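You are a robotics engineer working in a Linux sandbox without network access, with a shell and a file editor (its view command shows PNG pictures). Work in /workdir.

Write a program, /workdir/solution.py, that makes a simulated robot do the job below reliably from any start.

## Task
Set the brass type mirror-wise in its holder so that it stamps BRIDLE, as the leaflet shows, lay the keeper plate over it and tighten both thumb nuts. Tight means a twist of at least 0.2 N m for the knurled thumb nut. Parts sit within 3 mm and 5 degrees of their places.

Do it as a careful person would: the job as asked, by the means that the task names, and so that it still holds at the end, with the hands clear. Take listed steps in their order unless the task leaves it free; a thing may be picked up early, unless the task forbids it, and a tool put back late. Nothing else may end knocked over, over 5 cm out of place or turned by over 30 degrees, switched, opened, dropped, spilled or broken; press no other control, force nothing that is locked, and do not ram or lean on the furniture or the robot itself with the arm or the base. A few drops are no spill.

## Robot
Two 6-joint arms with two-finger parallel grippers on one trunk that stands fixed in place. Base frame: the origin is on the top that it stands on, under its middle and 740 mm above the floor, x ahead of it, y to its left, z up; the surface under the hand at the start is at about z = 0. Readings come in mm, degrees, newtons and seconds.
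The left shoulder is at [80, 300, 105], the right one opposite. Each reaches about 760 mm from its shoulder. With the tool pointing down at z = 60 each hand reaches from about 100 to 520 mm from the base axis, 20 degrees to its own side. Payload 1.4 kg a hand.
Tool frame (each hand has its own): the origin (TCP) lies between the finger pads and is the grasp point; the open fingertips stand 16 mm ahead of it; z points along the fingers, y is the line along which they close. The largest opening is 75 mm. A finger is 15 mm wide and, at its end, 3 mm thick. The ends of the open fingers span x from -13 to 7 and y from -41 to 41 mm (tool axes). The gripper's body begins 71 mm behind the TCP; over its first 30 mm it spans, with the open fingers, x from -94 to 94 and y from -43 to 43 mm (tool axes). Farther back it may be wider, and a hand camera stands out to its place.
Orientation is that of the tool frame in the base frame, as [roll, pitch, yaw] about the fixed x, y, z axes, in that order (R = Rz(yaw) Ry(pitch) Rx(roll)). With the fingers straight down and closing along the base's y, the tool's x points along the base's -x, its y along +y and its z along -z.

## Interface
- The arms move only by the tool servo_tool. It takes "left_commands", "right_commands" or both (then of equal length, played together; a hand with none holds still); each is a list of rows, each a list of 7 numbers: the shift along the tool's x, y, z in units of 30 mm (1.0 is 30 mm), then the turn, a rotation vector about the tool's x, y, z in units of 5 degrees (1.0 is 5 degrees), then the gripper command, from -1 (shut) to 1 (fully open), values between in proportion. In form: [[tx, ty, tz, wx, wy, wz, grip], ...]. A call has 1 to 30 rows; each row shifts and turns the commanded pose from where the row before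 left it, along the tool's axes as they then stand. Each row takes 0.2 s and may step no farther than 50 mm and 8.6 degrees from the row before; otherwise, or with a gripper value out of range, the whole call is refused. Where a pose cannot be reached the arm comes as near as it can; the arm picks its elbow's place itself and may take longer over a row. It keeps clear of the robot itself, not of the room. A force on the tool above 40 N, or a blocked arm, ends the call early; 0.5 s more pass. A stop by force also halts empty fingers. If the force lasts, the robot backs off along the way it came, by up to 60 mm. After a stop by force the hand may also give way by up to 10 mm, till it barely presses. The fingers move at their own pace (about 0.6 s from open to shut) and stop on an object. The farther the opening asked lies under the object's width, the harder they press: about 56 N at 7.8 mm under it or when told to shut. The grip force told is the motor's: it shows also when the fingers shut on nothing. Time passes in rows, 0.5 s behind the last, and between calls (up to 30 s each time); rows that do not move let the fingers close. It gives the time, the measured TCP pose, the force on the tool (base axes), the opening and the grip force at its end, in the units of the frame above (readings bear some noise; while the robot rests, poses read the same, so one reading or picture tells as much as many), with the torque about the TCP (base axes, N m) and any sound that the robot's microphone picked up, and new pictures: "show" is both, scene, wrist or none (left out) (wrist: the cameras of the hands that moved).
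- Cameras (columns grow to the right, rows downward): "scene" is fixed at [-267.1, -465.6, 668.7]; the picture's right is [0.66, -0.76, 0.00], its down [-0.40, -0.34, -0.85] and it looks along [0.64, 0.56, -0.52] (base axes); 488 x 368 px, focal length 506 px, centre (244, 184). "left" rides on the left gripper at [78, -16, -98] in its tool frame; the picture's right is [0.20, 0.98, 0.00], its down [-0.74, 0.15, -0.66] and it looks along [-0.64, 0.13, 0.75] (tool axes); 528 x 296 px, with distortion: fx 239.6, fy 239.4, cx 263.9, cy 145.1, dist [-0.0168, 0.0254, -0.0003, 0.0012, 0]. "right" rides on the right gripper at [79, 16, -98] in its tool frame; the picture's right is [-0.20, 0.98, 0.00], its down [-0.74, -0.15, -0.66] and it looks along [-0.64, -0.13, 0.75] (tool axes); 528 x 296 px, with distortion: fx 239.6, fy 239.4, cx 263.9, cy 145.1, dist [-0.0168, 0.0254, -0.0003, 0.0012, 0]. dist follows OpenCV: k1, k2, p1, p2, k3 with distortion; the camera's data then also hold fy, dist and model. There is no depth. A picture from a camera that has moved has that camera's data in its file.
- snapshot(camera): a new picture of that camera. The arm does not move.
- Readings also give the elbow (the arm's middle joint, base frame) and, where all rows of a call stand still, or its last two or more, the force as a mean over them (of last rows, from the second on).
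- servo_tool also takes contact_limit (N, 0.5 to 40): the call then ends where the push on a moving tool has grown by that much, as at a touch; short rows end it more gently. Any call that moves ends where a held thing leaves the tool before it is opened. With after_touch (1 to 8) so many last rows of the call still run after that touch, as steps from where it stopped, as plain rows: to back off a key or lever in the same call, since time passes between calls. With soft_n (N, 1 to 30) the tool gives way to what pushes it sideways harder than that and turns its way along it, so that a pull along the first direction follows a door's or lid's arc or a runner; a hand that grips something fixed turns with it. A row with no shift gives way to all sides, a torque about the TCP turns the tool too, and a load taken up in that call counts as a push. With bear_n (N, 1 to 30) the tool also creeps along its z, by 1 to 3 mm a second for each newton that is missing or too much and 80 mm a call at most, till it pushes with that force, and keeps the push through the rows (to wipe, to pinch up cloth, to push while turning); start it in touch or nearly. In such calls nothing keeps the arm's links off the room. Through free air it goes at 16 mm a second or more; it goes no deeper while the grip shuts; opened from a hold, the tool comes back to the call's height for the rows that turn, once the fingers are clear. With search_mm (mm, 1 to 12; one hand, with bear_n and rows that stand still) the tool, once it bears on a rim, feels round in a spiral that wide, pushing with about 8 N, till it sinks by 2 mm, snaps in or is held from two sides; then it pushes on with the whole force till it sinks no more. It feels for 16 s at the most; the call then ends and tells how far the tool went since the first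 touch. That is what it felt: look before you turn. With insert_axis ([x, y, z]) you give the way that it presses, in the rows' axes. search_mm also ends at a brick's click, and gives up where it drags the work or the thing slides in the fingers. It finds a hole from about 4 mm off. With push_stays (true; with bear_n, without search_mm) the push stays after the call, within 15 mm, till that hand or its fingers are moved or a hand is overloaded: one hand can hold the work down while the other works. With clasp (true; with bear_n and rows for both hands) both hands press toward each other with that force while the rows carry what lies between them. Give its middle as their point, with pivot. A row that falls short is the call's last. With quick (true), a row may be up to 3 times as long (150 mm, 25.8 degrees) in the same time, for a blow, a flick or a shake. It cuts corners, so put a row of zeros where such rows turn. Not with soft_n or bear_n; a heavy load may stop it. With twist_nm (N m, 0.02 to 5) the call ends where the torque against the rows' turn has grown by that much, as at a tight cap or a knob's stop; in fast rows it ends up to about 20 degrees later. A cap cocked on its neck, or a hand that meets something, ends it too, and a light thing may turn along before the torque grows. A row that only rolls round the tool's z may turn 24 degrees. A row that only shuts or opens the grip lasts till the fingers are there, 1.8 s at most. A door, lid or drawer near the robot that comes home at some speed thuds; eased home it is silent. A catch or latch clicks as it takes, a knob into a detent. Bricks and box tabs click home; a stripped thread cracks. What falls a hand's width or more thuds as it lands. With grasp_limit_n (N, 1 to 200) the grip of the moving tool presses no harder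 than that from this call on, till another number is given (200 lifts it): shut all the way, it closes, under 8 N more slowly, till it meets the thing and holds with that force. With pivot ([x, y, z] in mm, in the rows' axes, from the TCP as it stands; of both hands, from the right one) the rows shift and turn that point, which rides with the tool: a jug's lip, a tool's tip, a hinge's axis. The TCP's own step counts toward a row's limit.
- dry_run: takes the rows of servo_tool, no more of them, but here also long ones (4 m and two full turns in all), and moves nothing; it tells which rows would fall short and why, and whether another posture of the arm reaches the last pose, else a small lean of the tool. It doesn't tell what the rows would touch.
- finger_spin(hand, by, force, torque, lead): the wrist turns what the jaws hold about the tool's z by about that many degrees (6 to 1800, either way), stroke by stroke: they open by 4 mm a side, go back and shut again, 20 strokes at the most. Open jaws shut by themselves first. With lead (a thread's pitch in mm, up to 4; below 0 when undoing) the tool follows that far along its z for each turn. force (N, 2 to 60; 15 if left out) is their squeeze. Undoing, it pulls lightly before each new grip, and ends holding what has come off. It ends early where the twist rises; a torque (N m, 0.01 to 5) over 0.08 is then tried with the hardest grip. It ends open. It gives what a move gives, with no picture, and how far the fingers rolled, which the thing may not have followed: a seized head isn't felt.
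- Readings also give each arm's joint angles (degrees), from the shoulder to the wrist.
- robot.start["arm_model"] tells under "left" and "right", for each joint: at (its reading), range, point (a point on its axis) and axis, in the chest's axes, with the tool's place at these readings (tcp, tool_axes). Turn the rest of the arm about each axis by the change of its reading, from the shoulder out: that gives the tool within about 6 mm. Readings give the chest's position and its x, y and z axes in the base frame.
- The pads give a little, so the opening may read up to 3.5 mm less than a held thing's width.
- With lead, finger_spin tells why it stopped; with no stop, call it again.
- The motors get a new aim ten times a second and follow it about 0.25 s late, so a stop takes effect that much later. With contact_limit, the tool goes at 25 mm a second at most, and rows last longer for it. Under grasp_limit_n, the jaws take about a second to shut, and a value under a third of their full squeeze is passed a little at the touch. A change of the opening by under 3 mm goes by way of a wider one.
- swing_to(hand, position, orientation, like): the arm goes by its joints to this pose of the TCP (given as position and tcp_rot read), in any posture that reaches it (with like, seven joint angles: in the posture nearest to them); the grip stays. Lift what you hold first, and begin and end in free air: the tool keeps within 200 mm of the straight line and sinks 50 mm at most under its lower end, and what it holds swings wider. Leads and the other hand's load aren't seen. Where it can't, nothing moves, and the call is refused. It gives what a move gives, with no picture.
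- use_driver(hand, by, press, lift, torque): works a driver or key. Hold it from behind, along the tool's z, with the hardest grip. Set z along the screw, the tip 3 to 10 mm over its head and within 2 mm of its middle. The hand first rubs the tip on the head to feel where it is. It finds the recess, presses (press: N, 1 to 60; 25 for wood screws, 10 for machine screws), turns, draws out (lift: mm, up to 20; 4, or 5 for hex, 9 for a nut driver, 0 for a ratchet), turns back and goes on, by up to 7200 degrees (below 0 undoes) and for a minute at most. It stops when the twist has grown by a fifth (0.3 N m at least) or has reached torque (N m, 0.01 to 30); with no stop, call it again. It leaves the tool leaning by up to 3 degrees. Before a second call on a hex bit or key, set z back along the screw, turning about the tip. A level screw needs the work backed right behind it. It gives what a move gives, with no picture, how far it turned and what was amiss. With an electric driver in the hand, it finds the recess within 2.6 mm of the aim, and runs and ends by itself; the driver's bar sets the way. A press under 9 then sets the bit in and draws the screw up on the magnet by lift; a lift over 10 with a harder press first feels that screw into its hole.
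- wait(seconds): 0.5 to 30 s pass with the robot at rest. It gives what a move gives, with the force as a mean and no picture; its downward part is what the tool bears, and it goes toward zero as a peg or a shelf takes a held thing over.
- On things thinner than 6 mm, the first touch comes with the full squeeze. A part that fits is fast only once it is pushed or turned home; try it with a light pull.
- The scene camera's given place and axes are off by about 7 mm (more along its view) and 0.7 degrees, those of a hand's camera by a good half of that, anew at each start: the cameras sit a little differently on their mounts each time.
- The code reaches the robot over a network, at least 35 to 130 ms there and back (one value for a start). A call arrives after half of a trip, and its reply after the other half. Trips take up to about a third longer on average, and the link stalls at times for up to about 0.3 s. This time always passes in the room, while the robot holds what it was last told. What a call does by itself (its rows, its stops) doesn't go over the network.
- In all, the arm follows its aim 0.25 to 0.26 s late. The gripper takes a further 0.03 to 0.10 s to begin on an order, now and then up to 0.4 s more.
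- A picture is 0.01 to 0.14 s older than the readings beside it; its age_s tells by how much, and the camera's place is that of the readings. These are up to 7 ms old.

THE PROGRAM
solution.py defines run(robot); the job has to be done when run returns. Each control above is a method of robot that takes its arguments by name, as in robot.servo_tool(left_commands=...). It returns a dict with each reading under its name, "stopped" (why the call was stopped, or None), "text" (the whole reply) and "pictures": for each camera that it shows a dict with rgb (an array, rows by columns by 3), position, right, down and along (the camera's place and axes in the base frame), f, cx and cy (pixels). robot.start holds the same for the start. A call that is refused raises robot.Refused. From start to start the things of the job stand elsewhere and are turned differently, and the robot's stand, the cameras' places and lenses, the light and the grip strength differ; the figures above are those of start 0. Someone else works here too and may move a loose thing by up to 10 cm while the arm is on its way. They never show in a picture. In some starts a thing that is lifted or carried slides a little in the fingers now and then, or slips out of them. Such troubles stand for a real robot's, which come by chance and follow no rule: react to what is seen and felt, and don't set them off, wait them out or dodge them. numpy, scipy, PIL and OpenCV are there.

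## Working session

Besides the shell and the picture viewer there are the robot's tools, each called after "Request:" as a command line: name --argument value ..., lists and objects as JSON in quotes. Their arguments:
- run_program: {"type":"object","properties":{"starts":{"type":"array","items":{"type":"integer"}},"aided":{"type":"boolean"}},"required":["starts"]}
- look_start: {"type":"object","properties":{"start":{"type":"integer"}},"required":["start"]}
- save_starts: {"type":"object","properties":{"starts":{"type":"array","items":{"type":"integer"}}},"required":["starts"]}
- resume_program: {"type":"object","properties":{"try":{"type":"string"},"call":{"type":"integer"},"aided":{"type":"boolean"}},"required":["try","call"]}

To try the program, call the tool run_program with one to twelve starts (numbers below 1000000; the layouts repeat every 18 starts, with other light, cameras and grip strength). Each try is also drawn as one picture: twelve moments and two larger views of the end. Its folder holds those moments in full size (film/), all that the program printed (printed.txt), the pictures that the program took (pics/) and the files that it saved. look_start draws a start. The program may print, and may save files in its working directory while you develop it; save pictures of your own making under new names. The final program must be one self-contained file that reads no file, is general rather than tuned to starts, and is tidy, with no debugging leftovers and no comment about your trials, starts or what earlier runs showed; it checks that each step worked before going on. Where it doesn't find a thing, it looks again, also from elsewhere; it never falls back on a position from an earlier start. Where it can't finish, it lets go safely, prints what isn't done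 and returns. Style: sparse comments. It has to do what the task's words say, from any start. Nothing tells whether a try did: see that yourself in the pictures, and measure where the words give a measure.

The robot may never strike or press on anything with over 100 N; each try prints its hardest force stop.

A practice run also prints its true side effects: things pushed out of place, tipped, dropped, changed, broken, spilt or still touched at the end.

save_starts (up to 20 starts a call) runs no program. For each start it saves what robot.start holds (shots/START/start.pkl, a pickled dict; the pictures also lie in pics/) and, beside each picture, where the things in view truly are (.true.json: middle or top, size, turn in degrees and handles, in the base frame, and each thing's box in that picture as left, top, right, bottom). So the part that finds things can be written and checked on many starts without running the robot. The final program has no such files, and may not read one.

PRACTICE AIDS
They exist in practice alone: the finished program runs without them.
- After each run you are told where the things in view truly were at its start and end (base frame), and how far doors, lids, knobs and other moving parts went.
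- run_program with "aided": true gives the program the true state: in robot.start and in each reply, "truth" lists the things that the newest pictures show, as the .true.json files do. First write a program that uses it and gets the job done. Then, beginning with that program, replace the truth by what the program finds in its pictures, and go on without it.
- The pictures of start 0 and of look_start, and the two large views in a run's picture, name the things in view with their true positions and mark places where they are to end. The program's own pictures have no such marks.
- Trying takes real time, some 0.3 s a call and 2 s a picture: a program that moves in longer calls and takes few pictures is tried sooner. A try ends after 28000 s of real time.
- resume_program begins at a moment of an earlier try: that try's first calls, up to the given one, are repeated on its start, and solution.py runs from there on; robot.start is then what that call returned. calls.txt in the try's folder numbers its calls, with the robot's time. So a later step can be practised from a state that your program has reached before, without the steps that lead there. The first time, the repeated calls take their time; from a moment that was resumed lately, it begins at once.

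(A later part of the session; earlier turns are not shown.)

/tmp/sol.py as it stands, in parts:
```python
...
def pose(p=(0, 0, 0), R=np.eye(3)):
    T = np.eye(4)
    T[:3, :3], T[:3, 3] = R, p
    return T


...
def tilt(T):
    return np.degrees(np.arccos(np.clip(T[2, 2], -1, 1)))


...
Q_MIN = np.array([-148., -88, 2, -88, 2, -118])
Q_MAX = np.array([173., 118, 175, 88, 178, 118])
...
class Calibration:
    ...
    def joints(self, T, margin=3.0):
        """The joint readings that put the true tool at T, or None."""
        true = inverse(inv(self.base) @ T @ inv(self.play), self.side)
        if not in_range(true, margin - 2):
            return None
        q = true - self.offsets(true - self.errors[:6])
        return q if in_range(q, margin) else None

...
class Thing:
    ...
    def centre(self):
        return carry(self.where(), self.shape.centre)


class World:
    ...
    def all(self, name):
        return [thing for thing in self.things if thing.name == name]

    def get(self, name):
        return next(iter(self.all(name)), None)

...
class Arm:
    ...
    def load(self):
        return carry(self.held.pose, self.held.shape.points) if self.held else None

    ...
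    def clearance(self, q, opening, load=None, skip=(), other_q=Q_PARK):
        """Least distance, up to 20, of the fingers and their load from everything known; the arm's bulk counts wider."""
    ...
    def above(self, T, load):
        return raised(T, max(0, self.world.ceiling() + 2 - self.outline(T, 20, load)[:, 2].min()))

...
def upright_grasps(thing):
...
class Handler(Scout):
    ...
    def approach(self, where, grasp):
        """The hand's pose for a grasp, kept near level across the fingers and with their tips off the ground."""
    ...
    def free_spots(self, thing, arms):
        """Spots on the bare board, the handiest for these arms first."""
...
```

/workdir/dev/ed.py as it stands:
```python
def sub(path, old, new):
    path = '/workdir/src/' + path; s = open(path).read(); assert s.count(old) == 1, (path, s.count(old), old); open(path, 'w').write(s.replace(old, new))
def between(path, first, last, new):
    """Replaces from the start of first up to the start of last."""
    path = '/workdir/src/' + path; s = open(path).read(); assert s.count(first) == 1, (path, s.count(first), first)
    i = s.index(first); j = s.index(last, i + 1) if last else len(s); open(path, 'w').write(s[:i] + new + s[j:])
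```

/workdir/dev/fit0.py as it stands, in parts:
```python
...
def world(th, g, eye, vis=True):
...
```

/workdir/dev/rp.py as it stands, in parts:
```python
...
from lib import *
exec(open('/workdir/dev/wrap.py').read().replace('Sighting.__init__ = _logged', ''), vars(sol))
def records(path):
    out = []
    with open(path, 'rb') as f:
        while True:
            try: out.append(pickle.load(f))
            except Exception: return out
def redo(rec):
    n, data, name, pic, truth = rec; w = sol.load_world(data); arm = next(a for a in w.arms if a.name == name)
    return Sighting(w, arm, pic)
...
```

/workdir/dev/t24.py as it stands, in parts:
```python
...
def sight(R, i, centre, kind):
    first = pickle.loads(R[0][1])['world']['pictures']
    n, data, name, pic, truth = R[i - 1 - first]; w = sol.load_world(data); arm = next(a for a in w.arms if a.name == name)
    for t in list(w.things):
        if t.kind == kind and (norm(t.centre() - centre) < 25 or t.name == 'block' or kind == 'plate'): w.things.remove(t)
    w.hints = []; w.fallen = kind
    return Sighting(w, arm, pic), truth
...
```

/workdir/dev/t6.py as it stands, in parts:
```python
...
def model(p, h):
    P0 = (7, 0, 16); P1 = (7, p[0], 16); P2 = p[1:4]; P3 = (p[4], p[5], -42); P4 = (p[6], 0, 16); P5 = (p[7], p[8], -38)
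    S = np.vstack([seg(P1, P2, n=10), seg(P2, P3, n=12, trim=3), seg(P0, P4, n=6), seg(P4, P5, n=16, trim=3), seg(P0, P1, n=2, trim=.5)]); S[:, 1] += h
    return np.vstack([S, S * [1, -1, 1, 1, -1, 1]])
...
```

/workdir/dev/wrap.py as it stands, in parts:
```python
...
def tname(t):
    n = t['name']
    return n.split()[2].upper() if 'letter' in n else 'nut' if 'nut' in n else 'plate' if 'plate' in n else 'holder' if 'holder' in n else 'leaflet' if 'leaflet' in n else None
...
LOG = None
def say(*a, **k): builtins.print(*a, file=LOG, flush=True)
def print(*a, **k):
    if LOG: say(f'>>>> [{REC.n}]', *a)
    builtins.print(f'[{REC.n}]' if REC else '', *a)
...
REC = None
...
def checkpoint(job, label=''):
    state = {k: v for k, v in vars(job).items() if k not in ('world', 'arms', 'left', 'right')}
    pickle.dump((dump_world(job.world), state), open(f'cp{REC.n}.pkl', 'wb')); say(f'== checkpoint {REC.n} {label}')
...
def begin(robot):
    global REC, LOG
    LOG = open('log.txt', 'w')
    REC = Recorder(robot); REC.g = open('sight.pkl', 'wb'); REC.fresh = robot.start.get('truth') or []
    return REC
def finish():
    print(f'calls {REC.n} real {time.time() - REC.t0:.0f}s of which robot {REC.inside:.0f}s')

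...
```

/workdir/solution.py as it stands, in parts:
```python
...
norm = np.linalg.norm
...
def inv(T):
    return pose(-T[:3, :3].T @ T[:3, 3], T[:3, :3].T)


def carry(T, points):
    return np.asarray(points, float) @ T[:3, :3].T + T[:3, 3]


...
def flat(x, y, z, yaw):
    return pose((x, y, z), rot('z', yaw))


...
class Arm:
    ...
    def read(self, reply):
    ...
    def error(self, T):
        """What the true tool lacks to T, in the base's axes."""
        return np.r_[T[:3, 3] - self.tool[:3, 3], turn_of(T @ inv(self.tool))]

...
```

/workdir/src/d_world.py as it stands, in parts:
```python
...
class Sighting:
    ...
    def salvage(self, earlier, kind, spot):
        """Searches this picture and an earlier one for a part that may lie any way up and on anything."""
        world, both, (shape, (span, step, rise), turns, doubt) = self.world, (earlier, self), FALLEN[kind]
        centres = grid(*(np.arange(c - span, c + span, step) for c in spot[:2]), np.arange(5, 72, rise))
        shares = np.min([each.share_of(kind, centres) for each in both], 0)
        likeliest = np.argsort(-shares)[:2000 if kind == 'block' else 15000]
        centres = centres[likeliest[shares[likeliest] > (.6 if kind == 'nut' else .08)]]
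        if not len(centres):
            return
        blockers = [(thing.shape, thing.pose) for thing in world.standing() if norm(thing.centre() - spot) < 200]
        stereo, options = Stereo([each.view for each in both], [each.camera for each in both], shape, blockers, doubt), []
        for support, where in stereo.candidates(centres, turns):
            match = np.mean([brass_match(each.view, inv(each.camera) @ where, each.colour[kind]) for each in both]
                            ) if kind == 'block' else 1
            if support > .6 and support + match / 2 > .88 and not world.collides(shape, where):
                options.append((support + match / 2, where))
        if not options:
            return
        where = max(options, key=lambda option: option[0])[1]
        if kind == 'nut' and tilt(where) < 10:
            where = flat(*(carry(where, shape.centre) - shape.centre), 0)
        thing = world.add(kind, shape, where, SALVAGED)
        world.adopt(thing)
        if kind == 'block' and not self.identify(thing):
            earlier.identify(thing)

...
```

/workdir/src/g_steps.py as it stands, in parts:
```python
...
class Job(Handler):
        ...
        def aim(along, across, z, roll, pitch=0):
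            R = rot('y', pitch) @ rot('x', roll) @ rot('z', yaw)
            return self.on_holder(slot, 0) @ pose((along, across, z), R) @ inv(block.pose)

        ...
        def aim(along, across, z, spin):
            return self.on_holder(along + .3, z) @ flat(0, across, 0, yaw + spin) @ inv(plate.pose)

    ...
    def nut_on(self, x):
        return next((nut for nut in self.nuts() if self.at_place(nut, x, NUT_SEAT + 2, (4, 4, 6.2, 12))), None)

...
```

```bash
cd /workdir/dev; cat > /tmp/e1.py <<'EOF'
import sys; sys.path.insert(0, '/workdir/dev')
from ed import *
sub('d_world.py', "tilt(where) < 10:", "tilt(where) < 15:")
sub('g_steps.py', "(4, 4, 6.2, 12)", "(4, 4, 6.2, 25)")
EOF
python3 /tmp/e1.py
cat > x9.py <<'EOF'
LIMIT = 5000
_insist = Job.insist
def _linsist(self, step, *a):
    say(f'==== [{REC.n}] {step.__name__} {a} t={time.time() - REC.t0:.0f}')
    r = _insist(self, step, *a); checkpoint(self, f'{step.__name__} {a}')
    h = next((t for t in REC.fresh if tname(t) == 'holder'), None)
    if h: say('     true', h['centre'], h['yaw'], [(tname(t), *carry(inv(flat(*h['centre'][:2], 0, h['yaw'])), t['centre']).round(1).tolist(), t['yaw'], t['tilt']) for t in REC.fresh if tname(t) not in (None, 'leaflet', 'holder') and norm(np.array(t['centre'][:2]) - h['centre'][:2]) < 105])
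    return r
Job.insist = _linsist
_stroke = Job.stroke
def _lstroke(arm, aim, first, last):
    r = _stroke(arm, aim, first, last); say(f'   stroke {first}..{last} ->', r, 'M', arm.moment[2], 'open', arm.opening, 'err', arm.error(aim(r[0]))); return r
Job.stroke = staticmethod(_lstroke)
_call = Arm.call
def _lcall(self, **kw):
    try: return _call(self, **kw)
    finally:
        for l in self.reply['text'].split('\n'):
            if 'sound' in l or 'hear' in l: say(f'   [{REC.n}]', l)
Arm.call = _lcall
_run = run
def run(robot):
    robot = begin(robot)
    try: _run(robot)
    except Exception: traceback.print_exc(file=sys.stdout); traceback.print_exc(file=LOG)
    finish()
EOF
cd ..; python3 dev/build.py dev/wrap.py dev/x9.py; python3 -c "
import ast; ast.parse(open('solution.py').read())"
```

```text
(no output)
```

Request:
run_program --starts '[100,101,102,103,104,105,106,107,112,114,116,117]' --aided true

```text
start 100: the program ran to its end; ended at 829 s after 417 calls; force stops 0; side effects: none; picture: runs/019_start100/film.png
truly, at the start (base frame, mm): brass letter b block middle [472.0, 118.0, 26.0], turned 1.0 degrees; brass letter r block middle [407.0, 501.0, 26.0], turned 158.0 degrees; brass letter i block middle [337.0, -242.0, 26.0], turned -139.0 degrees; brass letter d block middle [361.0, 494.0, 26.0], turned -151.0 degrees; brass letter l block middle [199.0, 149.0, 26.0], turned -128.0 degrees; brass letter e block middle [469.0, 451.0, 26.0], turned -172.0 degrees; slotted keeper plate middle [285.0, 185.0, 23.0], turned -90.0 degrees; knurled thumb nut middle [410.0, 294.0, 15.0], turned 58.0 degrees; knurled thumb nut middle [296.0, 17.0, 15.0], turned 27.0 degrees; brass letter p block middle [270.0, 440.0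, 26.0], turned -95.0 degrees; brass letter t block middle [410.0, 370.0, 26.0], turned -97.0 degrees; steel type holder middle [415.0, 135.0, 28.0], turned -90.0 degrees; brass type work board middle [450.0, 135.0, 10.0], turned -90.0 degrees
truly, at the end (base frame, mm): brass letter b block middle [415.0, 84.0, 36.0], turned -90.0 degrees; brass letter r block middle [415.0, 104.0, 36.0], turned -90.0 degrees; brass letter i block middle [415.0, 124.0, 36.0], turned -90.0 degrees; brass letter d block middle [415.0, 144.0, 36.0], turned -90.0 degrees; brass letter l block middle [415.0, 164.0, 36.0], turned -90.0 degrees; brass letter e block middle [415.0, 185.0, 36.0], turned -90.0 degrees; slotted keeper plate middle [415.0, 134.0, 33.0], turned -90.0 degrees; knurled thumb nut middle [415.0, 235.0, 43.0], turned 34.0 degrees; knurled thumb nut middle [415.0, 35.0, 43.0], turned 7.0 degrees; brass letter p block middle [270.0, 440.0, 26.0], turned -95.0 degrees; brass letter t block middle [410.0, 370.0, 26.0], turned -97.0 degrees; brass letter h block middle [270.0, -170.0, 26.0], turned -84.0 degrees; steel type holder middle [415.0, 135.0, 28.0], turned -90.0 degrees; brass type work board middle [450.0, 135.0, 10.0], turned -90.0 degrees; brass type leaflet middle [629.0, 135.0, 142.0], turned -90.0 degrees
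[48] Setback: the B block is not at its place.
[172] Setback: the E block was not caught.
[416] The type is set to stamp BRIDLE, the keeper plate is on and both nuts are tight.
[417] calls 417 real 1142s of which robot 1083s

start 101: the program ran to its end; ended at 758 s after 393 calls; force stops 0; side effects: none; picture: runs/019_start101/film.png
truly, at the start (base frame, mm): brass letter b block middle [444.0, -163.0, 26.0], turned 152.0 degrees; brass letter r block middle [344.0, 444.0, 26.0], turned -129.0 degrees; brass letter i block middle [151.0, 36.0, 26.0], turned 22.0 degrees; brass letter d block middle [277.0, 501.0, 26.0], turned 106.0 degrees; brass letter l block middle [274.0, -249.0, 26.0], turned -147.0 degrees; brass letter e block middle [223.0, 345.0, 26.0], turned -171.0 degrees; slotted keeper plate middle [235.0, 185.0, 23.0], turned -90.0 degrees; knurled thumb nut middle [182.0, 210.0, 15.0], turned 172.0 degrees; knurled thumb nut middle [132.0, -70.0, 15.0], turned 79.0 degrees; brass letter t block middle [360.0, 370.0, 26.0], turned -97.0 degrees; steel type holder middle [365.0, 135.0, 28.0], turned -90.0 degrees; brass type work board middle [400.0, 135.0, 10.0], turned -90.0 degrees; brass type leaflet middle [579.0, 135.0, 142.0], turned -90.0 degrees; brass letter p block middle [220.0, 440.0, 26.0], turned -95.0 degrees
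truly, at the end (base frame, mm): brass letter b block middle [364.0, 84.0, 36.0], turned -90.0 degrees; brass letter r block middle [365.0, 104.0, 36.0], turned -90.0 degrees; brass letter i block middle [365.0, 124.0, 36.0], turned 90.0 degrees; brass letter d block middle [365.0, 144.0, 36.0], turned -90.0 degrees; brass letter l block middle [365.0, 164.0, 36.0], turned -90.0 degrees; brass letter e block middle [365.0, 186.0, 36.0], turned -90.0 degrees; slotted keeper plate middle [365.0, 134.0, 33.0], turned -90.0 degrees; knurled thumb nut middle [364.0, 35.0, 43.0], turned 176.0 degrees; knurled thumb nut middle [365.0, 235.0, 43.0], turned 51.0 degrees; brass letter p block middle [220.0, 440.0, 26.0], turned -95.0 degrees; brass letter t block middle [360.0, 370.0, 26.0], turned -97.0 degrees; brass letter h block middle [220.0, -170.0, 26.0], turned -84.0 degrees; steel type holder middle [364.0, 135.0, 28.0], turned -90.0 degrees; brass type work board middle [400.0, 135.0, 10.0], turned -90.0 degrees; brass type leaflet middle [579.0, 135.0, 142.0], turned -90.0 degrees
[66] Setback: the I block was not caught.
[392] The type is set to stamp BRIDLE, the keeper plate is on and both nuts are tight.
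[393] calls 393 real 1056s of which robot 1018s

start 102: the program ran to its end; ended at 761 s after 363 calls; force stops 0; side effects: none; picture: runs/019_start102/film.png
truly, at the start (base frame, mm): brass letter b block middle [318.0, -234.0, 26.0], turned 134.0 degrees; brass letter r block middle [351.0, 424.0, 26.0], turned -66.0 degrees; brass letter i block middle [156.0, -111.0, 26.0], turned -107.0 degrees; brass letter d block middle [154.0, 306.0, 26.0], turned 64.0 degrees; brass letter l block middle [435.0, -172.0, 26.0], turned -26.0 degrees; brass letter e block middle [299.0, 76.0, 26.0], turned 1.0 degrees; slotted keeper plate middle [235.0, 185.0, 23.0], turned -90.0 degrees; knurled thumb nut middle [300.0, 357.0, 15.0], turned 135.0 degrees; knurled thumb nut middle [147.0, -25.0, 15.0], turned 67.0 degrees; brass letter t block middle [360.0, 370.0, 26.0], turned -97.0 degrees; steel type holder middle [365.0, 135.0, 28.0], turned -90.0 degrees; brass type work board middle [400.0, 135.0, 10.0], turned -90.0 degrees; brass type leaflet middle [579.0, 135.0, 142.0], turned -90.0 degrees; brass letter p block middle [220.0, 440.0, 26.0], turned -95.0 degrees; coiled belt strap middle [647.0, 276.0, 446.0], turned -113.0 degrees; coiled belt strap middle [647.0, 370.0, 449.0], turned 180.0 degrees
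truly, at the end (base frame, mm): brass letter b block middle [365.0, 84.0, 36.0], turned -90.0 degrees; brass letter r block middle [365.0, 104.0, 36.0], turned -90.0 degrees; brass letter i block middle [365.0, 124.0, 36.0], turned -90.0 degrees; brass letter d block middle [365.0, 144.0, 36.0], turned -90.0 degrees; slotted keeper plate middle [365.0, 135.0, 33.0], turned -90.0 degrees; knurled thumb nut middle [365.0, 235.0, 43.0], turned 112.0 degrees; knurled thumb nut middle [364.0, 35.0, 43.0], turned 38.0 degrees; brass letter p block middle [220.0, 440.0, 26.0], turned -95.0 degrees; brass letter t block middle [360.0, 370.0, 26.0], turned -97.0 degrees; brass letter h block middle [220.0, -170.0, 26.0], turned -84.0 degrees; steel type holder middle [365.0, 135.0, 28.0], turned -90.0 degrees; brass type work board middle [400.0, 135.0, 10.0], turned -90.0 degrees; brass type leaflet middle [579.0, 135.0, 142.0], turned -90.0 degrees
[362] The type is set to stamp BRIDLE, the keeper plate is on and both nuts are tight.
[363] calls 363 real 1043s of which robot 993s

start 103: the program ran to its end; ended at 947 s after 464 calls; force stops 0; side effects: none; picture: runs/019_start103/film.png
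truly, at the start (base frame, mm): brass letter b block middle [254.0, -139.0, 26.0], turned 109.0 degrees; brass letter r block middle [359.0, 461.0, 26.0], turned -55.0 degrees; brass letter i block middle [522.0, -170.0, 26.0], turned -124.0 degrees; brass letter d block middle [499.0, 468.0, 26.0], turned 22.0 degrees; brass letter l block middle [510.0, -230.0, 26.0], turned 86.0 degrees; brass letter e block middle [518.0, 258.0, 26.0], turned -82.0 degrees; slotted keeper plate middle [335.0, 135.0, 23.0], turned -90.0 degrees; knurled thumb nut middle [276.0, 309.0, 15.0], turned 15.0 degrees; knurled thumb nut middle [284.0, 25.0, 15.0], turned -97.0 degrees; brass letter t block middle [460.0, 320.0, 26.0], turned -97.0 degrees; brass letter h block middle [320.0, -220.0, 26.0], turned -84.0 degrees; brass letter p block middle [320.0, 390.0, 26.0], turned -95.0 degrees; steel type holder middle [465.0, 85.0, 28.0], turned -90.0 degrees; brass type work board middle [500.0, 85.0, 10.0], turned -90.0 degrees; brass type leaflet middle [679.0, 85.0, 142.0], turned -90.0 degrees
truly, at the end (base frame, mm): brass letter b block middle [465.0, 34.0, 36.0], turned -90.0 degrees; brass letter r block middle [465.0, 54.0, 36.0], turned -90.0 degrees; brass letter i block middle [465.0, 74.0, 36.0], turned 90.0 degrees; brass letter d block middle [465.0, 94.0, 36.0], turned -90.0 degrees; brass letter l block middle [465.0, 114.0, 36.0], turned -90.0 degrees; brass letter e block middle [465.0, 136.0, 36.0], turned -90.0 degrees; slotted keeper plate middle [464.0, 85.0, 33.0], turned -90.0 degrees; knurled thumb nut middle [465.0, 185.0, 43.0], turned -75.0 degrees; knurled thumb nut middle [465.0, -15.0, 43.0], turned -131.0 degrees; brass letter p block middle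 [320.0, 390.0, 26.0], turned -95.0 degrees; brass letter h block middle [320.0, -220.0, 26.0], turned -84.0 degrees; brass letter t block middle [460.0, 320.0, 26.0], turned -97.0 degrees; steel type holder middle [465.0, 85.0, 28.0], turned -90.0 degrees; brass type work board middle [500.0, 85.0, 10.0], turned -90.0 degrees
[207] Setback: the plate slipped out of the hand.
[365] Setback: the nut slipped out of the hand.
[463] The type is set to stamp BRIDLE, the keeper plate is on and both nuts are tight.
[464] calls 464 real 1261s of which robot 1196s

start 104: the program ran to its end; ended at 1061 s after 574 calls; force stops 0; side effects: none; picture: runs/019_start104/film.png
truly, at the start (base frame, mm): brass letter b block middle [532.0, -35.0, 26.0], turned -82.0 degrees; brass letter r block middle [379.0, 442.0, 26.0], turned -150.0 degrees; brass letter i block middle [502.0, -290.0, 26.0], turned 16.0 degrees; brass letter d block middle [392.0, 153.0, 26.0], turned -143.0 degrees; brass letter l block middle [407.0, -172.0, 26.0], turned 21.0 degrees; brass letter e block middle [529.0, 393.0, 26.0], turned -171.0 degrees; slotted keeper plate middle [335.0, 135.0, 23.0], turned -90.0 degrees; knurled thumb nut middle [539.0, 214.0, 15.0], turned -162.0 degrees; knurled thumb nut middle [545.0, -250.0, 15.0], turned -177.0 degrees; brass letter t block middle [460.0, 320.0, 26.0], turned -97.0 degrees; brass letter h block middle [320.0, -220.0, 26.0], turned -84.0 degrees; brass letter p block middle [320.0, 390.0, 26.0], turned -95.0 degrees; steel type holder middle [465.0, 85.0, 28.0], turned -90.0 degrees; brass type work board middle [500.0, 85.0, 10.0], turned -90.0 degrees; brass type leaflet middle [679.0, 85.0, 142.0], turned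 -90.0 degrees
truly, at the end (base frame, mm): brass letter b block middle [465.0, 34.0, 36.0], turned -90.0 degrees; brass letter r block middle [465.0, 54.0, 36.0], turned -90.0 degrees; brass letter i block middle [465.0, 74.0, 36.0], turned -90.0 degrees; brass letter d block middle [465.0, 94.0, 36.0], turned -90.0 degrees; brass letter l block middle [465.0, 114.0, 36.0], turned -90.0 degrees; brass letter e block middle [465.0, 136.0, 36.0], turned -91.0 degrees; slotted keeper plate middle [464.0, 85.0, 33.0], turned -90.0 degrees; knurled thumb nut middle [465.0, -15.0, 43.0], turned 125.0 degrees; knurled thumb nut middle [465.0, 185.0, 43.0], turned 158.0 degrees; brass letter p block middle [320.0, 390.0, 26.0], turned -95.0 degrees; brass letter h block middle [320.0, -220.0, 26.0], turned -84.0 degrees; brass letter t block middle [460.0, 320.0, 26.0], turned -97.0 degrees; steel type holder middle [465.0, 85.0, 28.0], turned -90.0 degrees; brass type work board middle [500.0, 85.0, 10.0], turned -90.0 degrees
[45] Setback: the B block is not at its place.
[180] Setback: the L block slipped out of the hand.
[228] Setback: the L block slipped out of the hand.
[573] The type is set to stamp BRIDLE, the keeper plate is on and both nuts are tight.
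[574] calls 574 real 1380s of which robot 1312s

start 105: the program ran to its end; ended at 1028 s after 551 calls; force stops 0; side effects: none; picture: runs/019_start105/film.png
truly, at the start (base frame, mm): brass letter b block middle [455.0, -140.0, 26.0], turned 31.0 degrees; brass letter r block middle [268.0, 391.0, 26.0], turned 173.0 degrees; brass letter i block middle [452.0, -296.0, 26.0], turned -57.0 degrees; brass letter d block middle [417.0, 336.0, 26.0], turned -4.0 degrees; brass letter l block middle [379.0, -286.0, 26.0], turned 37.0 degrees; brass letter e block middle [521.0, 358.0, 26.0], turned -166.0 degrees; slotted keeper plate middle [335.0, 135.0, 23.0], turned -90.0 degrees; knurled thumb nut middle [424.0, 428.0, 15.0], turned -132.0 degrees; knurled thumb nut middle [320.0, -168.0, 15.0], turned -128.0 degrees; brass letter t block middle [460.0, 320.0, 26.0], turned -97.0 degrees; brass letter h block middle [320.0, -220.0, 26.0], turned -84.0 degrees; brass letter p block middle [320.0, 390.0, 26.0], turned -95.0 degrees; steel type holder middle [465.0, 85.0, 28.0], turned -90.0 degrees; brass type work board middle [500.0, 85.0, 10.0], turned -90.0 degrees; brass type leaflet middle [679.0, 85.0, 142.0], turned -90.0 degrees
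truly, at the end (base frame, mm): brass letter b block middle [465.0, 33.0, 36.0], turned -90.0 degrees; brass letter r block middle [465.0, 53.0, 36.0], turned -90.0 degrees; brass letter i block middle [465.0, 73.0, 36.0], turned 90.0 degrees; brass letter d block middle [465.0, 93.0, 36.0], turned -90.0 degrees; brass letter l block middle [465.0, 113.0, 36.0], turned -90.0 degrees; brass letter e block middle [464.0, 134.0, 36.0], turned -91.0 degrees; slotted keeper plate middle [464.0, 84.0, 33.0], turned -90.0 degrees; knurled thumb nut middle [465.0, 185.0, 43.0], turned 162.0 degrees; knurled thumb nut middle [465.0, -15.0, 43.0], turned -94.0 degrees; brass letter p block middle [320.0, 390.0, 26.0], turned -95.0 degrees; brass letter h block middle [320.0, -220.0, 26.0], turned -84.0 degrees; brass letter t block middle [460.0, 320.0, 26.0], turned -97.0 degrees; steel type holder middle [465.0, 85.0, 28.0], turned -90.0 degrees; brass type work board middle [500.0, 85.0, 10.0], turned -90.0 degrees
[114] Setback: the I block slipped out of the hand.
[208] Setback: no hand can take the E block.
[210] Setback: no hand can take the E block.
[212] Setback: no hand can take the E block.
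[434] Setback: the nut left its stud.
[550] The type is set to stamp BRIDLE, the keeper plate is on and both nuts are tight.
[551] calls 551 real 1353s of which robot 1287s

start 106: the program ran to its end; ended at 855 s after 431 calls; force stops 0; side effects: none; picture: runs/019_start106/film.png
truly, at the start (base frame, mm): brass letter b block middle [375.0, -146.0, 26.0], turned -2.0 degrees; brass letter r block middle [266.0, 293.0, 26.0], turned 138.0 degrees; brass letter i block middle [540.0, -49.0, 26.0], turned -47.0 degrees; brass letter d block middle [390.0, 297.0, 26.0], turned -103.0 degrees; brass letter l block middle [260.0, 80.0, 26.0], turned -53.0 degrees; brass letter e block middle [443.0, 492.0, 26.0], turned -112.0 degrees; slotted keeper plate middle [335.0, 185.0, 23.0], turned -90.0 degrees; knurled thumb nut middle [511.0, 293.0, 15.0], turned -66.0 degrees; knurled thumb nut middle [369.0, -234.0, 15.0], turned 87.0 degrees; brass letter t block middle [460.0, 370.0, 26.0], turned -97.0 degrees; brass letter h block middle [320.0, -170.0, 26.0], turned -84.0 degrees; brass letter p block middle [320.0, 440.0, 26.0], turned -95.0 degrees; steel type holder middle [465.0, 135.0, 28.0], turned -90.0 degrees; brass type work board middle [500.0, 135.0, 10.0], turned -90.0 degrees; brass type leaflet middle [679.0, 135.0, 142.0], turned -90.0 degrees
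truly, at the end (base frame, mm): brass letter b block middle [465.0, 84.0, 36.0], turned -90.0 degrees; brass letter r block middle [465.0, 104.0, 36.0], turned -90.0 degrees; brass letter i block middle [465.0, 124.0, 36.0], turned 90.0 degrees; brass letter d block middle [465.0, 144.0, 36.0], turned -90.0 degrees; brass letter l block middle [465.0, 164.0, 36.0], turned -90.0 degrees; brass letter e block middle [465.0, 185.0, 36.0], turned -90.0 degrees; slotted keeper plate middle [464.0, 135.0, 33.0], turned -90.0 degrees; knurled thumb nut middle [465.0, 35.0, 43.0], turned -122.0 degrees; knurled thumb nut middle [465.0, 235.0, 43.0], turned 167.0 degrees; brass letter p block middle [320.0, 440.0, 26.0], turned -95.0 degrees; brass letter t block middle [460.0, 370.0, 26.0], turned -97.0 degrees; steel type holder middle [465.0, 135.0, 28.0], turned -90.0 degrees; brass type work board middle [500.0, 135.0, 10.0], turned -90.0 degrees
[430] The type is set to stamp BRIDLE, the keeper plate is on and both nuts are tight.
[431] calls 431 real 1194s of which robot 1130s

start 107: the program ran to its end; ended at 773 s after 373 calls; force stops 0; side effects: none; picture: runs/019_start107/film.png
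truly, at the start (base frame, mm): brass letter b block middle [292.0, 95.0, 26.0], turned 23.0 degrees; brass letter r block middle [424.0, 234.0, 26.0], turned -74.0 degrees; brass letter i block middle [305.0, 35.0, 26.0], turned -47.0 degrees; brass letter d block middle [439.0, 441.0, 26.0], turned 129.0 degrees; brass letter l block middle [447.0, -108.0, 26.0], turned -65.0 degrees; brass letter e block middle [152.0, 175.0, 26.0], turned 39.0 degrees; slotted keeper plate middle [235.0, 185.0, 23.0], turned -90.0 degrees; knurled thumb nut middle [335.0, 328.0, 15.0], turned 11.0 degrees; knurled thumb nut middle [337.0, -251.0, 15.0], turned 175.0 degrees; brass letter t block middle [360.0, 370.0, 26.0], turned -97.0 degrees; steel type holder middle [365.0, 135.0, 28.0], turned -90.0 degrees; brass type work board middle [400.0, 135.0, 10.0], turned -90.0 degrees; brass type leaflet middle [579.0, 135.0, 142.0], turned -90.0 degrees; brass letter h block middle [220.0, -170.0, 26.0], turned -84.0 degrees; brass letter p block middle [220.0, 440.0, 26.0], turned -95.0 degrees
truly, at the end (base frame, mm): brass letter b block middle [365.0, 84.0, 36.0], turned -90.0 degrees; brass letter r block middle [365.0, 104.0, 36.0], turned -90.0 degrees; brass letter i block middle [365.0, 124.0, 36.0], turned -90.0 degrees; brass letter d block middle [365.0, 144.0, 36.0], turned -90.0 degrees; brass letter l block middle [365.0, 164.0, 36.0], turned -90.0 degrees; brass letter e block middle [365.0, 186.0, 36.0], turned -91.0 degrees; slotted keeper plate middle [366.0, 135.0, 33.0], turned -90.0 degrees; knurled thumb nut middle [365.0, 235.0, 43.0], turned -13.0 degrees; knurled thumb nut middle [365.0, 35.0, 43.0], turned -150.0 degrees; brass letter p block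 middle [220.0, 440.0, 26.0], turned -95.0 degrees; brass letter t block middle [360.0, 370.0, 26.0], turned -97.0 degrees; steel type holder middle [365.0, 135.0, 28.0], turned -90.0 degrees; brass type work board middle [400.0, 135.0, 10.0], turned -90.0 degrees; brass type leaflet middle [579.0, 135.0, 142.0], turned -90.0 degrees
[372] The type is set to stamp BRIDLE, the keeper plate is on and both nuts are tight.
[373] calls 373 real 1087s of which robot 1043s

start 112: the program ran to its end; ended at 659 s after 351 calls; force stops 0; side effects: none; picture: runs/019_start112/film.png
truly, at the start (base frame, mm): brass letter b block middle [432.0, -147.0, 26.0], turned 103.0 degrees; brass letter r block middle [483.0, 177.0, 26.0], turned 128.0 degrees; brass letter i block middle [174.0, 18.0, 26.0], turned -149.0 degrees; brass letter d block middle [369.0, 444.0, 26.0], turned 14.0 degrees; brass letter l block middle [197.0, 118.0, 26.0], turned -139.0 degrees; brass letter e block middle [211.0, 416.0, 26.0], turned 5.0 degrees; slotted keeper plate middle [285.0, 185.0, 23.0], turned -90.0 degrees; knurled thumb nut middle [451.0, 517.0, 15.0], turned 28.0 degrees; knurled thumb nut middle [470.0, -89.0, 15.0], turned 57.0 degrees; brass letter p block middle [270.0, 440.0, 26.0], turned -95.0 degrees; brass letter t block middle [410.0, 370.0, 26.0], turned -97.0 degrees; steel type holder middle [415.0, 135.0, 28.0], turned -90.0 degrees; brass type work board middle [450.0, 135.0, 10.0], turned -90.0 degrees
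truly, at the end (base frame, mm): brass letter b block middle [415.0, 84.0, 36.0], turned -90.0 degrees; brass letter r block middle [415.0, 104.0, 36.0], turned -90.0 degrees; brass letter i block middle [415.0, 124.0, 36.0], turned -90.0 degrees; brass letter d block middle [415.0, 144.0, 36.0], turned -90.0 degrees; brass letter l block middle [415.0, 164.0, 36.0], turned -90.0 degrees; brass letter e block middle [415.0, 186.0, 36.0], turned -90.0 degrees; slotted keeper plate middle [416.0, 134.0, 33.0], turned -90.0 degrees; knurled thumb nut middle [451.0, 517.0, 15.0], turned 28.0 degrees; knurled thumb nut middle [415.0, 35.0, 43.0], turned 50.0 degrees; brass letter p block middle [270.0, 440.0, 26.0], turned -95.0 degrees; brass letter t block middle [410.0, 370.0, 26.0], turned -97.0 degrees; brass letter h block middle [270.0, -170.0, 26.0], turned -84.0 degrees; steel type holder middle [415.0, 135.0, 28.0], turned -90.0 degrees; brass type work board middle [450.0, 135.0, 10.0], turned -90.0 degrees; brass type leaflet middle [629.0, 135.0, 142.0], turned -90.0 degrees
[28] Setback: the B block slipped out of the hand.
[39] Setback: the B block slipped out of the hand.
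[53] Setback: the B block slipped out of the hand.
[328] Setback: no hand can take the nut.
[330] Setback: no hand can take the nut.
[332] Setback: no hand can take the nut.
[334] Setback: no hand can take the nut.
[336] Setback: no hand can take the nut.
[338] Setback: no hand can take the nut.
[340] Setback: no hand can take the nut.
[342] Setback: no hand can take the nut.
[344] Setback: no hand can take the nut.
[346] Setback: no hand can take the nut.
[348] Setback: no hand can take the nut.
[350] Setback: no hand can take the nut.
[350] Gave up, as no hand can take the nut. Not done: tightening the left nut, going over the right nut again.
[351] calls 351 real 885s of which robot 834s

start 114: the program ran to its end; ended at 895 s after 465 calls; force stops 0; side effects: none; picture: runs/019_start114/film.png
truly, at the start (base frame, mm): brass letter b block middle [257.0, -148.0, 26.0], turned 147.0 degrees; brass letter r block middle [459.0, 387.0, 26.0], turned -178.0 degrees; brass letter i block middle [257.0, 45.0, 26.0], turned 45.0 degrees; brass letter d block middle [512.0, 385.0, 26.0], turned 29.0 degrees; brass letter l block middle [439.0, -107.0, 26.0], turned -24.0 degrees; brass letter e block middle [521.0, 139.0, 26.0], turned 177.0 degrees; slotted keeper plate middle [335.0, 135.0, 23.0], turned -90.0 degrees; knurled thumb nut middle [510.0, 447.0, 15.0], turned -50.0 degrees; knurled thumb nut middle [403.0, -295.0, 15.0], turned -149.0 degrees; brass letter t block middle [460.0, 320.0, 26.0], turned -97.0 degrees; brass letter h block middle [320.0, -220.0, 26.0], turned -84.0 degrees; brass letter p block middle [320.0, 390.0, 26.0], turned -95.0 degrees; steel type holder middle [465.0, 85.0, 28.0], turned -90.0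 degrees; brass type work board middle [500.0, 85.0, 10.0], turned -90.0 degrees; brass type leaflet middle [679.0, 85.0, 142.0], turned -90.0 degrees
truly, at the end (base frame, mm): brass letter b block middle [465.0, 34.0, 36.0], turned -90.0 degrees; brass letter r block middle [465.0, 54.0, 36.0], turned -90.0 degrees; brass letter i block middle [465.0, 74.0, 36.0], turned 90.0 degrees; brass letter d block middle [465.0, 94.0, 36.0], turned -90.0 degrees; brass letter l block middle [465.0, 114.0, 36.0], turned -90.0 degrees; brass letter e block middle [465.0, 134.0, 36.0], turned -90.0 degrees; slotted keeper plate middle [465.0, 84.0, 33.0], turned -91.0 degrees; knurled thumb nut middle [465.0, 185.0, 43.0], turned -121.0 degrees; brass letter p block middle [320.0, 390.0, 26.0], turned -95.0 degrees; brass letter h block middle [320.0, -220.0, 26.0], turned -84.0 degrees; brass letter t block middle [460.0, 320.0, 26.0], turned -97.0 degrees; steel type holder middle [465.0, 85.0, 28.0], turned -90.0 degrees; brass type work board middle [500.0, 85.0, 10.0], turned -90.0 degrees
[68] Setback: the R block slipped out of the hand.
[464] The type is set to stamp BRIDLE, the keeper plate is on and both nuts are tight.
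[465] calls 465 real 1253s of which robot 1205s

start 116: the program ran to its end; ended at 988 s after 496 calls; force stops 0; side effects: none; picture: runs/019_start116/film.png
truly, at the start (base frame, mm): brass letter b block middle [543.0, 66.0, 26.0], turned 129.0 degrees; brass letter r block middle [403.0, 87.0, 26.0], turned 82.0 degrees; brass letter i block middle [459.0, -196.0, 26.0], turned 163.0 degrees; brass letter d block middle [230.0, 98.0, 26.0], turned 98.0 degrees; brass letter l block middle [366.0, -161.0, 26.0], turned -27.0 degrees; brass letter e block middle [498.0, 471.0, 26.0], turned 155.0 degrees; slotted keeper plate middle [335.0, 135.0, 23.0], turned -90.0 degrees; knurled thumb nut middle [539.0, 286.0, 15.0], turned -14.0 degrees; knurled thumb nut middle [518.0, -120.0, 15.0], turned -62.0 degrees; brass letter t block middle [460.0, 320.0, 26.0], turned -97.0 degrees; brass letter h block middle [320.0, -220.0, 26.0], turned -84.0 degrees; brass letter p block middle [320.0, 390.0, 26.0], turned -95.0 degrees; steel type holder middle [465.0, 85.0, 28.0], turned -90.0 degrees; brass type work board middle [500.0, 85.0, 10.0], turned -90.0 degrees; brass type leaflet middle [679.0, 85.0, 142.0], turned -90.0 degrees
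truly, at the end (base frame, mm): brass letter b block middle [465.0, 34.0, 36.0], turned -90.0 degrees; brass letter r block middle [465.0, 54.0, 36.0], turned -90.0 degrees; brass letter i block middle [465.0, 74.0, 36.0], turned -90.0 degrees; brass letter d block middle [465.0, 94.0, 36.0], turned -90.0 degrees; brass letter l block middle [465.0, 114.0, 36.0], turned -90.0 degrees; brass letter e block middle [465.0, 135.0, 36.0], turned -91.0 degrees; slotted keeper plate middle [465.0, 84.0, 33.0], turned -90.0 degrees; knurled thumb nut middle [465.0, 185.0, 43.0], turned -38.0 degrees; knurled thumb nut middle [465.0, -15.0, 43.0], turned -89.0 degrees; brass letter p block middle [320.0, 390.0, 26.0], turned -95.0 degrees; brass letter h block middle [320.0, -220.0, 26.0], turned -84.0 degrees; brass letter t block middle [460.0, 320.0, 26.0], turned -97.0 degrees; steel type holder middle [465.0, 85.0, 28.0], turned -90.0 degrees; brass type work board middle [500.0, 85.0, 10.0], turned -90.0 degrees
[189] Setback: the left arm cannot reach.
[255] Setback: the nut was not caught.
[301] Setback: the nut left its stud.
[495] The type is set to stamp BRIDLE, the keeper plate is on and both nuts are tight.
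[496] calls 496 real 1291s of which robot 1233s

start 117: the program ran to its end; ended at 1789 s after 814 calls; force stops 0; side effects: none; picture: runs/019_start117/film.png
truly, at the start (base frame, mm): brass letter b block middle [356.0, -178.0, 26.0], turned -23.0 degrees; brass letter r block middle [334.0, 399.0, 26.0], turned -169.0 degrees; brass letter i block middle [232.0, 44.0, 26.0], turned 168.0 degrees; brass letter d block middle [218.0, 344.0, 26.0], turned 113.0 degrees; brass letter l block middle [416.0, -246.0, 26.0], turned -136.0 degrees; brass letter e block middle [355.0, 562.0, 10.0], turned 170.0 degrees; slotted keeper plate middle [285.0, 185.0, 23.0], turned -90.0 degrees; knurled thumb nut middle [301.0, 488.0, 15.0], turned -30.0 degrees; knurled thumb nut middle [440.0, -56.0, 15.0], turned 23.0 degrees; brass letter t block middle [410.0, 370.0, 26.0], turned -97.0 degrees; steel type holder middle [415.0, 135.0, 28.0], turned -90.0 degrees; brass type work board middle [450.0, 135.0, 10.0], turned -90.0 degrees; brass letter h block middle [270.0, -170.0, 26.0], turned -84.0 degrees; brass letter p block middle [270.0, 440.0, 26.0], turned -95.0 degrees; brass type leaflet middle [629.0, 135.0, 142.0], turned -90.0 degrees
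truly, at the end (base frame, mm): brass letter b block middle [415.0, 84.0, 36.0], turned -90.0 degrees; brass letter r block middle [415.0, 104.0, 36.0], turned -90.0 degrees; brass letter i block middle [415.0, 124.0, 36.0], turned -90.0 degrees; brass letter d block middle [415.0, 144.0, 36.0], turned -90.0 degrees; brass letter l block middle [415.0, 164.0, 36.0], turned -90.0 degrees; brass letter e block middle [415.0, 185.0, 36.0], turned -90.0 degrees; slotted keeper plate middle [415.0, 134.0, 33.0], turned -90.0 degrees; knurled thumb nut middle [415.0, 235.0, 43.0], turned -53.0 degrees; knurled thumb nut middle [415.0, 35.0, 43.0], turned 24.0 degrees; brass letter p block middle [270.0, 440.0, 26.0], turned -95.0 degrees; brass letter t block middle [410.0, 370.0, 26.0], turned -97.0 degrees; steel type holder middle [415.0, 135.0, 28.0], turned -90.0 degrees; brass type work board middle [450.0, 135.0, 10.0], turned -90.0 degrees; brass type leaflet middle [629.0, 135.0, 142.0], turned -90.0 degrees
[57] Setback: the R block slipped out of the hand.
[119] Setback: the D block is not at its place.
[265] Setback: the block slipped out of the hand.
[359] Setback: the B block was not found.
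[444] Setback: the R block was not found.
[551] Setback: the E block slipped out of the hand.
[813] The type is set to stamp BRIDLE, the keeper plate is on and both nuts are tight.
[814] calls 814 real 2038s of which robot 1771s
```

```bash
cd /workdir/runs; c() { awk -v a=$2 -v b=$3 'match($0,/\[[0-9]+\]/){n=substr($0,RSTART+1,RLENGTH-2)+0} n>=a && n<=b' 019_start$1/log.txt | cut -c1-${4:-230}; }; declare -f c > /workdir/dev/c.sh; c 112 322 331; echo; c 105 204 220 ; echo; c 100 30 50
```

```text
    [322] press ->  F [ 0.2 -0.1  2. ] M [0.01 0.13 0.16] {'rest': 1}
    [323] press ->  F [0.  1.  1.3] M [0.01 0.16 0.26] {'rest': 1}
    [324] press ->  F [-0.5  0.1  1.8] M [-0.02 -0.02  0.32] {'rest': 1}
    [325] press ->  F [-1.1 -0.4 -0.3] M [-0.01  0.05  0.41] {'rest': 1}
   stroke -208..-408 -> (np.float64(-403.32966070333964), True) M 0.41 open 25.2 err [ 0.92  0.97 -0.56  0.42 -0.11 -3.23]
    [327] move [ 0.    0.   29.01  0.    0.    0.  ] -> [ 1.02 -0.83 -0.43 -0.04 -0.09  0.32] F [-0.9  0.7 -0.4] 
  [328] pic 68 l 0.2s nut 2.3,-0.3,-0.8,0 | plate 1.9,-0.0,-0.9,0 | rests@286,185,-90 | B 2.7,-0.3,-0.3,-0
== checkpoint 328 fasten (100.0,)
     true [415.0, 135.0, 28.0] -90.0 [('B', 51.0, 0.0, 36.0, -90.0, 0), ('R', 31.0, 0.0, 36.0, -90.0, 0), ('I', 11.0, 0.0, 36.0, -90.0, 0), ('D', -9.0, 0.0, 36.0, -90.0, 0), ('L', -29.0, 0.0, 36.0, -90.0, 0), ('E', -51.0, 0.0, 36.
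==== [328] fasten (-100.0,) t=828
[328] choose_grasp 
>>>> [328] Setback: no hand can take the nut.
  [330] pic 69 l 0.3s holder 2.8,-0.0,-0.7,-0 | leaflet@534,134,-90 | R 2.9,-0.3,-0.0,0 | nut 2.3,-0.5,-1.2,0 | I 3.0,-0.2,-0.2,-0 | L 3.1,-0.1,-0.6,0 | E 3.0,0.3,-0.5,-0 | plate 2.1,-0.0,-0.6,0 | B 2.8,-0.5,-0.2,-0 | D 2.7,-0.1,-
[330] choose_grasp 
>>>> [330] Setback: no hand can take the nut.

    [204] press -> L [-27.16   0.13  12.9 ] rot [ 0.21 -2.82  0.34] F [-0.7  1.4  2.5] M [ 0.03  0.06 -0.07] 
    [207] move [ 0.    0.   28.83  0.    0.    0.  ] -> [-3.34  0.1   3.73  0.13  0.65  0.01] F [-0.5 -0.3  0.2] 
  [208] pic 42 l 0.5s holder -2.8,-0.1,-1.0,1 | leaflet@580,88,-89 | R -2.8,-0.0,-0.4,1 | D -2.6,-0.2,-0.4,1 | plate -4.2,-2.0,-0.7,1 | L -3.0,0.2,-0.3,1 | I -2.2,-0.1,-0.6,1
== checkpoint 208 set_type ('BRIDL',)
     true [465.0, 85.0, 28.0] -90.0 [('B', 51.0, 0.0, 36.0, -90.0, 0), ('R', 31.0, 1.0, 36.0, -90.0, 0), ('I', 11.0, 0.0, 36.0, 90.0, 0), ('D', -9.0, 0.0, 36.0, -90.0, 0), ('L', -29.0, 0.0, 36.0, -90.0, 0)]
==== [208] set_type ('BRIDLE',) t=451
[208] choose_grasp 
>>>> [208] Setback: no hand can take the E block.
  [210] pic 43 l 0.2s holder -2.8,0.0,-1.1,1 | leaflet@580,88,-89 | R -2.9,0.1,-0.6,1 | D -2.7,0.1,-0.6,1 | B -1.6,-0.2,-0.7,1 | L -3.1,0.5,-0.5,1 | I -2.2,0.1,-0.7,1
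[210] choose_grasp 
>>>> [210] Setback: no hand can take the E block.
  [212] pic 44 l 0.3s holder -2.7,-0.1,-1.0,1 | leaflet@580,88,-89 | R -2.8,-0.0,-0.4,1 | D -2.5,-0.2,-0.4,1 | B -1.6,-0.3,-0.4,1 | L -3.0,0.3,-0.4,1 | I -2.1,-0.1,-0.5,1
[212] choose_grasp 
>>>> [212] Setback: no hand can take the E block.
  [214] pic 45 l 0.3s holder -2.7,0.4,-0.9,1 | leaflet@580,88,-89 | R -2.8,0.3,-0.4,1 | D -2.5,0.2,-0.5,1 | E -9.0,2.8,-0.2,1 | B -1.6,0.1,-0.4,1 | L -3.1,0.7,-0.5,1 | I -2.1,0.3,-0.5,1
[214] choose_grasp 
[214] pick E left at [512.03 360.85] grasp [ 31.  -0. 177.] cost 26.113081521128407
  [216] pic 46 l 0.1s leaflet@579,88,-89 | E -8.7,2.8,-0.2,1
    [217] move [ 5.26 -4.85 -7.92 -0.53 -0.44  0.15] -> [-1.56 -1.71 -3.42 -0.08  0.58 -0.35] F [0.2 0.9 0.2] 
    [218] move [ -1.56  -1.71 -39.03  -0.08   0.58  -0.35] -> [-0.66  1.42 -1.31  0.    0.42  0.02] F [ 0.  -0.2  0.8] {'contact_limit': 22}
    [219] move [-0.66  1.42 -6.31  0.    0.42  0.02] -> [-0.07  0.74  0.85  0.06 -0.19 -0.01] F [0.3 0.2 0.9] 

    [30] move [ -0.98   0.11 -10.42   0.03   0.79  -0.12] -> [0.34 0.43 0.51 0.16 0.29 0.26] F [-1.6  0.1 -0.2] 
    [32] move [ 0.    0.   55.94  0.    0.    0.  ] -> [ 1.2  -1.27  7.11 -0.28 -1.06  0.01] F [-0.3  0.4 -2.2] 
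    [33] move [0.   0.   7.35 0.   0.   0.  ] -> [-0.67  0.54 -1.02  0.1   0.3  -0.01] F [-1.3 -0.2 -0.3] 
  [35] pic 14 l 0.3s holder 4.3,8.9,-0.2,-1 | leaflet@540,147,-91 | nut 7.2,10.7,-0.3,0 | B* 2.7,8.8,0.8,-1 hints b254,-166
    [36] move [ -1.76  -1.24 -27.67   0.06  -1.56  -0.26] -> [ 1.47  0.07 -0.34 -0.04  0.2   0.09] F [ 1.4 -0.9 -0.8] {'contact_limit': 22}
  [37] pic 15 l 0.2s holder 4.3,8.9,-0.2,-1 | leaflet@540,147,-91 | B* 3.0,9.2,0.2,-0 hints b254,-166
    [38] move [ 1.27  1.36 -3.08  0.14  0.1   0.19] -> [-0.59  0.65 -2.43  0.34  0.2  -0.07] F [-2.1  1.4 -2.3] 
    [39] press -> B [48.57 -1.61  9.64] rot [ 0.42  0.6  -0.06] F [-2.6  1.7 -0.3] M [ 0.    0.01 -0.02] 
    [40] press -> B [49.93 -1.51 10.02] rot [-0.13 -0.55 -0.34] F [-1.5  2.5 -0.2] M [ 0.01  0.   -0.01] 
    [43] move [ 0.   0.  34.2  0.   0.   0. ] -> [-2.64  1.73  2.33  0.63  0.79  0.04] F [-2.9  1.2 -1.5] 
  [44] pic 16 l 0.4s holder 4.2,7.4,-0.2,-1 | leaflet@540,146,-91 | nut 7.5,9.6,-0.3,0 | B 3.2,6.8,0.2,-1 hints b254,-166
  [46] pic 17 l 0.4s holder 4.2,7.4,-0.1,-1 | leaflet@540,147,-91 | B 3.6,6.4,0.7,-1 hints b254,-166
  [48] pic 18 l 0.3s holder 4.4,7.7,-0.1,-1 | leaflet@539,148,-91 | B 4.2,7.7,2.7,-1 hints b254,-166
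>>>> [48] Setback: the B block is not at its place.
  [50] pic 19 l 0.4s holder 4.4,8.1,-0.1,-1 | leaflet@539,148,-91 | nut 7.6,10.2,-0.3,0 | T 9.3,12.3,-0.2,-1 | B 3.8,8.2,1.2,-1 hints b254,-166
[50] choose_grasp 
[50] pick B left at [418.62  99.4 ] grasp [0. 0. 0.] cost 7.712775563549325
```

```bash
cd /workdir/dev; cat > t27.py <<'EOF'
from rp import *
def job_at(run, n):
    R = records(f'/workdir/runs/{run}/sight.pkl'); rec = [r for r in R if r[0] <= n][-1]; S = redo(rec); w = S.world
    job = sol.Job.__new__(sol.Job); job.world, job.arms = w, w.arms
    import glob
    cps = sorted((int(os.path.basename(f)[2:-4]), f) for f in glob.glob(f'/workdir/runs/{run}/cp*.pkl'))
    vars(job).update(pickle.load(open([f for k, f in cps if k <= max(n, cps[0][0])][-1], 'rb'))[1])
    return job
def why(job, thing, grasps):
    w = job.world
    print([(t.name, t.centre().round(), t.seen) for t in w.things if norm(t.centre() - thing.centre()) < 200], w.hints, w.get('leaflet').pose[:3, 3])
    rows = []
    for g in grasps:
        for arm in w.arms:
            T = job.approach(thing.pose, g); top = arm.above(T, None)
            qs = [arm.model.joints(X, 0) for X in (T, top)]
            if all(q is not None for q in qs):
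                m = min(min((q - Q_MIN).min(), (Q_MAX - q).min(), q[2] - 26) for q in qs)
                rows.append((min(m, 5) + min(5, *[arm.clearance(q, g.width + 18, None, [thing]) for q in qs]), arm.name, g.cost, qs[0].round(), qs[1].round(), round(m, 1), [round(arm.clearance(q, g.width + 18, None, [thing]), 1) for q in qs]))
    for r in sorted(rows, key=lambda r: -r[0])[:8]: print(*r[1:])
if __name__ == '__main__':
    job = job_at('019_start112', 330); nut = max(job.world.all('nut'), key=lambda n: n.pose[1, 3]); why(job, nut, upright_grasps(nut))
    print(len(job.free_spots(nut, job.arms[:1])))
    job = job_at('019_start105', 210); b = job.world.get('E'); why(job, b, upright_grasps(b))
EOF
python3 t27.py
```

```text
[('T', array([412., 370.,  26.]), 46), ('nut', array([463., 516.,   6.]), 43)] [] [534.21 134.41  11.52]
left 10 [-28.  41.  69.  57.  86. -24.] [-28.  41.  56.  70.  86. -24.] 17.7 [20, 20]
left 20 [-30.  32.  85.  42.  80. -25.] [-30.  30.  74.  55.  80. -25.] 33.4 [20, 20]
left 30 [-33.  25.  98.  27.  75. -25.] [-33.  22.  88.  40.  75. -25.] 48.0 [20, 20]
left 40 [-35.  20. 110.  12.  68. -24.] [-35.  15. 101.  25.  68. -24.] 62.7 [np.float64(8.2), 20]
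left 10 [-29.  41.  69.  55.  91.   5.] [-29.  41.  56.  69.  91.   5.] 19.0 [20, 20]
left 20 [-29.  31.  87.  38.  91.   5.] [-29.  29.  76.  51.  91.   5.] 37.1 [20, 20]
left 30 [-29.  23. 102.  21.  91.   5.] [-29.  19.  92.  34.  91.   5.] 53.8 [20, 20]
left 40 [-29.  17. 115.   4.  91.   5.] [-29.  12. 107.  18.  91.   5.] 59.9 [np.float64(8.2), 20]
163
[('E', array([512., 361.,  26.]), 33), ('T', array([452., 322.,  26.]), 33)] [] [579.73  88.09  10.9 ]
left 20 [-6. 43. 65. 59. 93.  6.] [-6. 43. 56. 69. 93.  6.] 19.3 [20, 20]
left 30 [-6. 33. 84. 40. 94.  6.] [-6. 32. 77. 49. 94.  6.] 39.1 [20, 20]
left 40 [ -5.  26. 100.  22.  96.   6.] [-5. 23. 94. 31. 96.  6.] 57.3 [20, 20]
```

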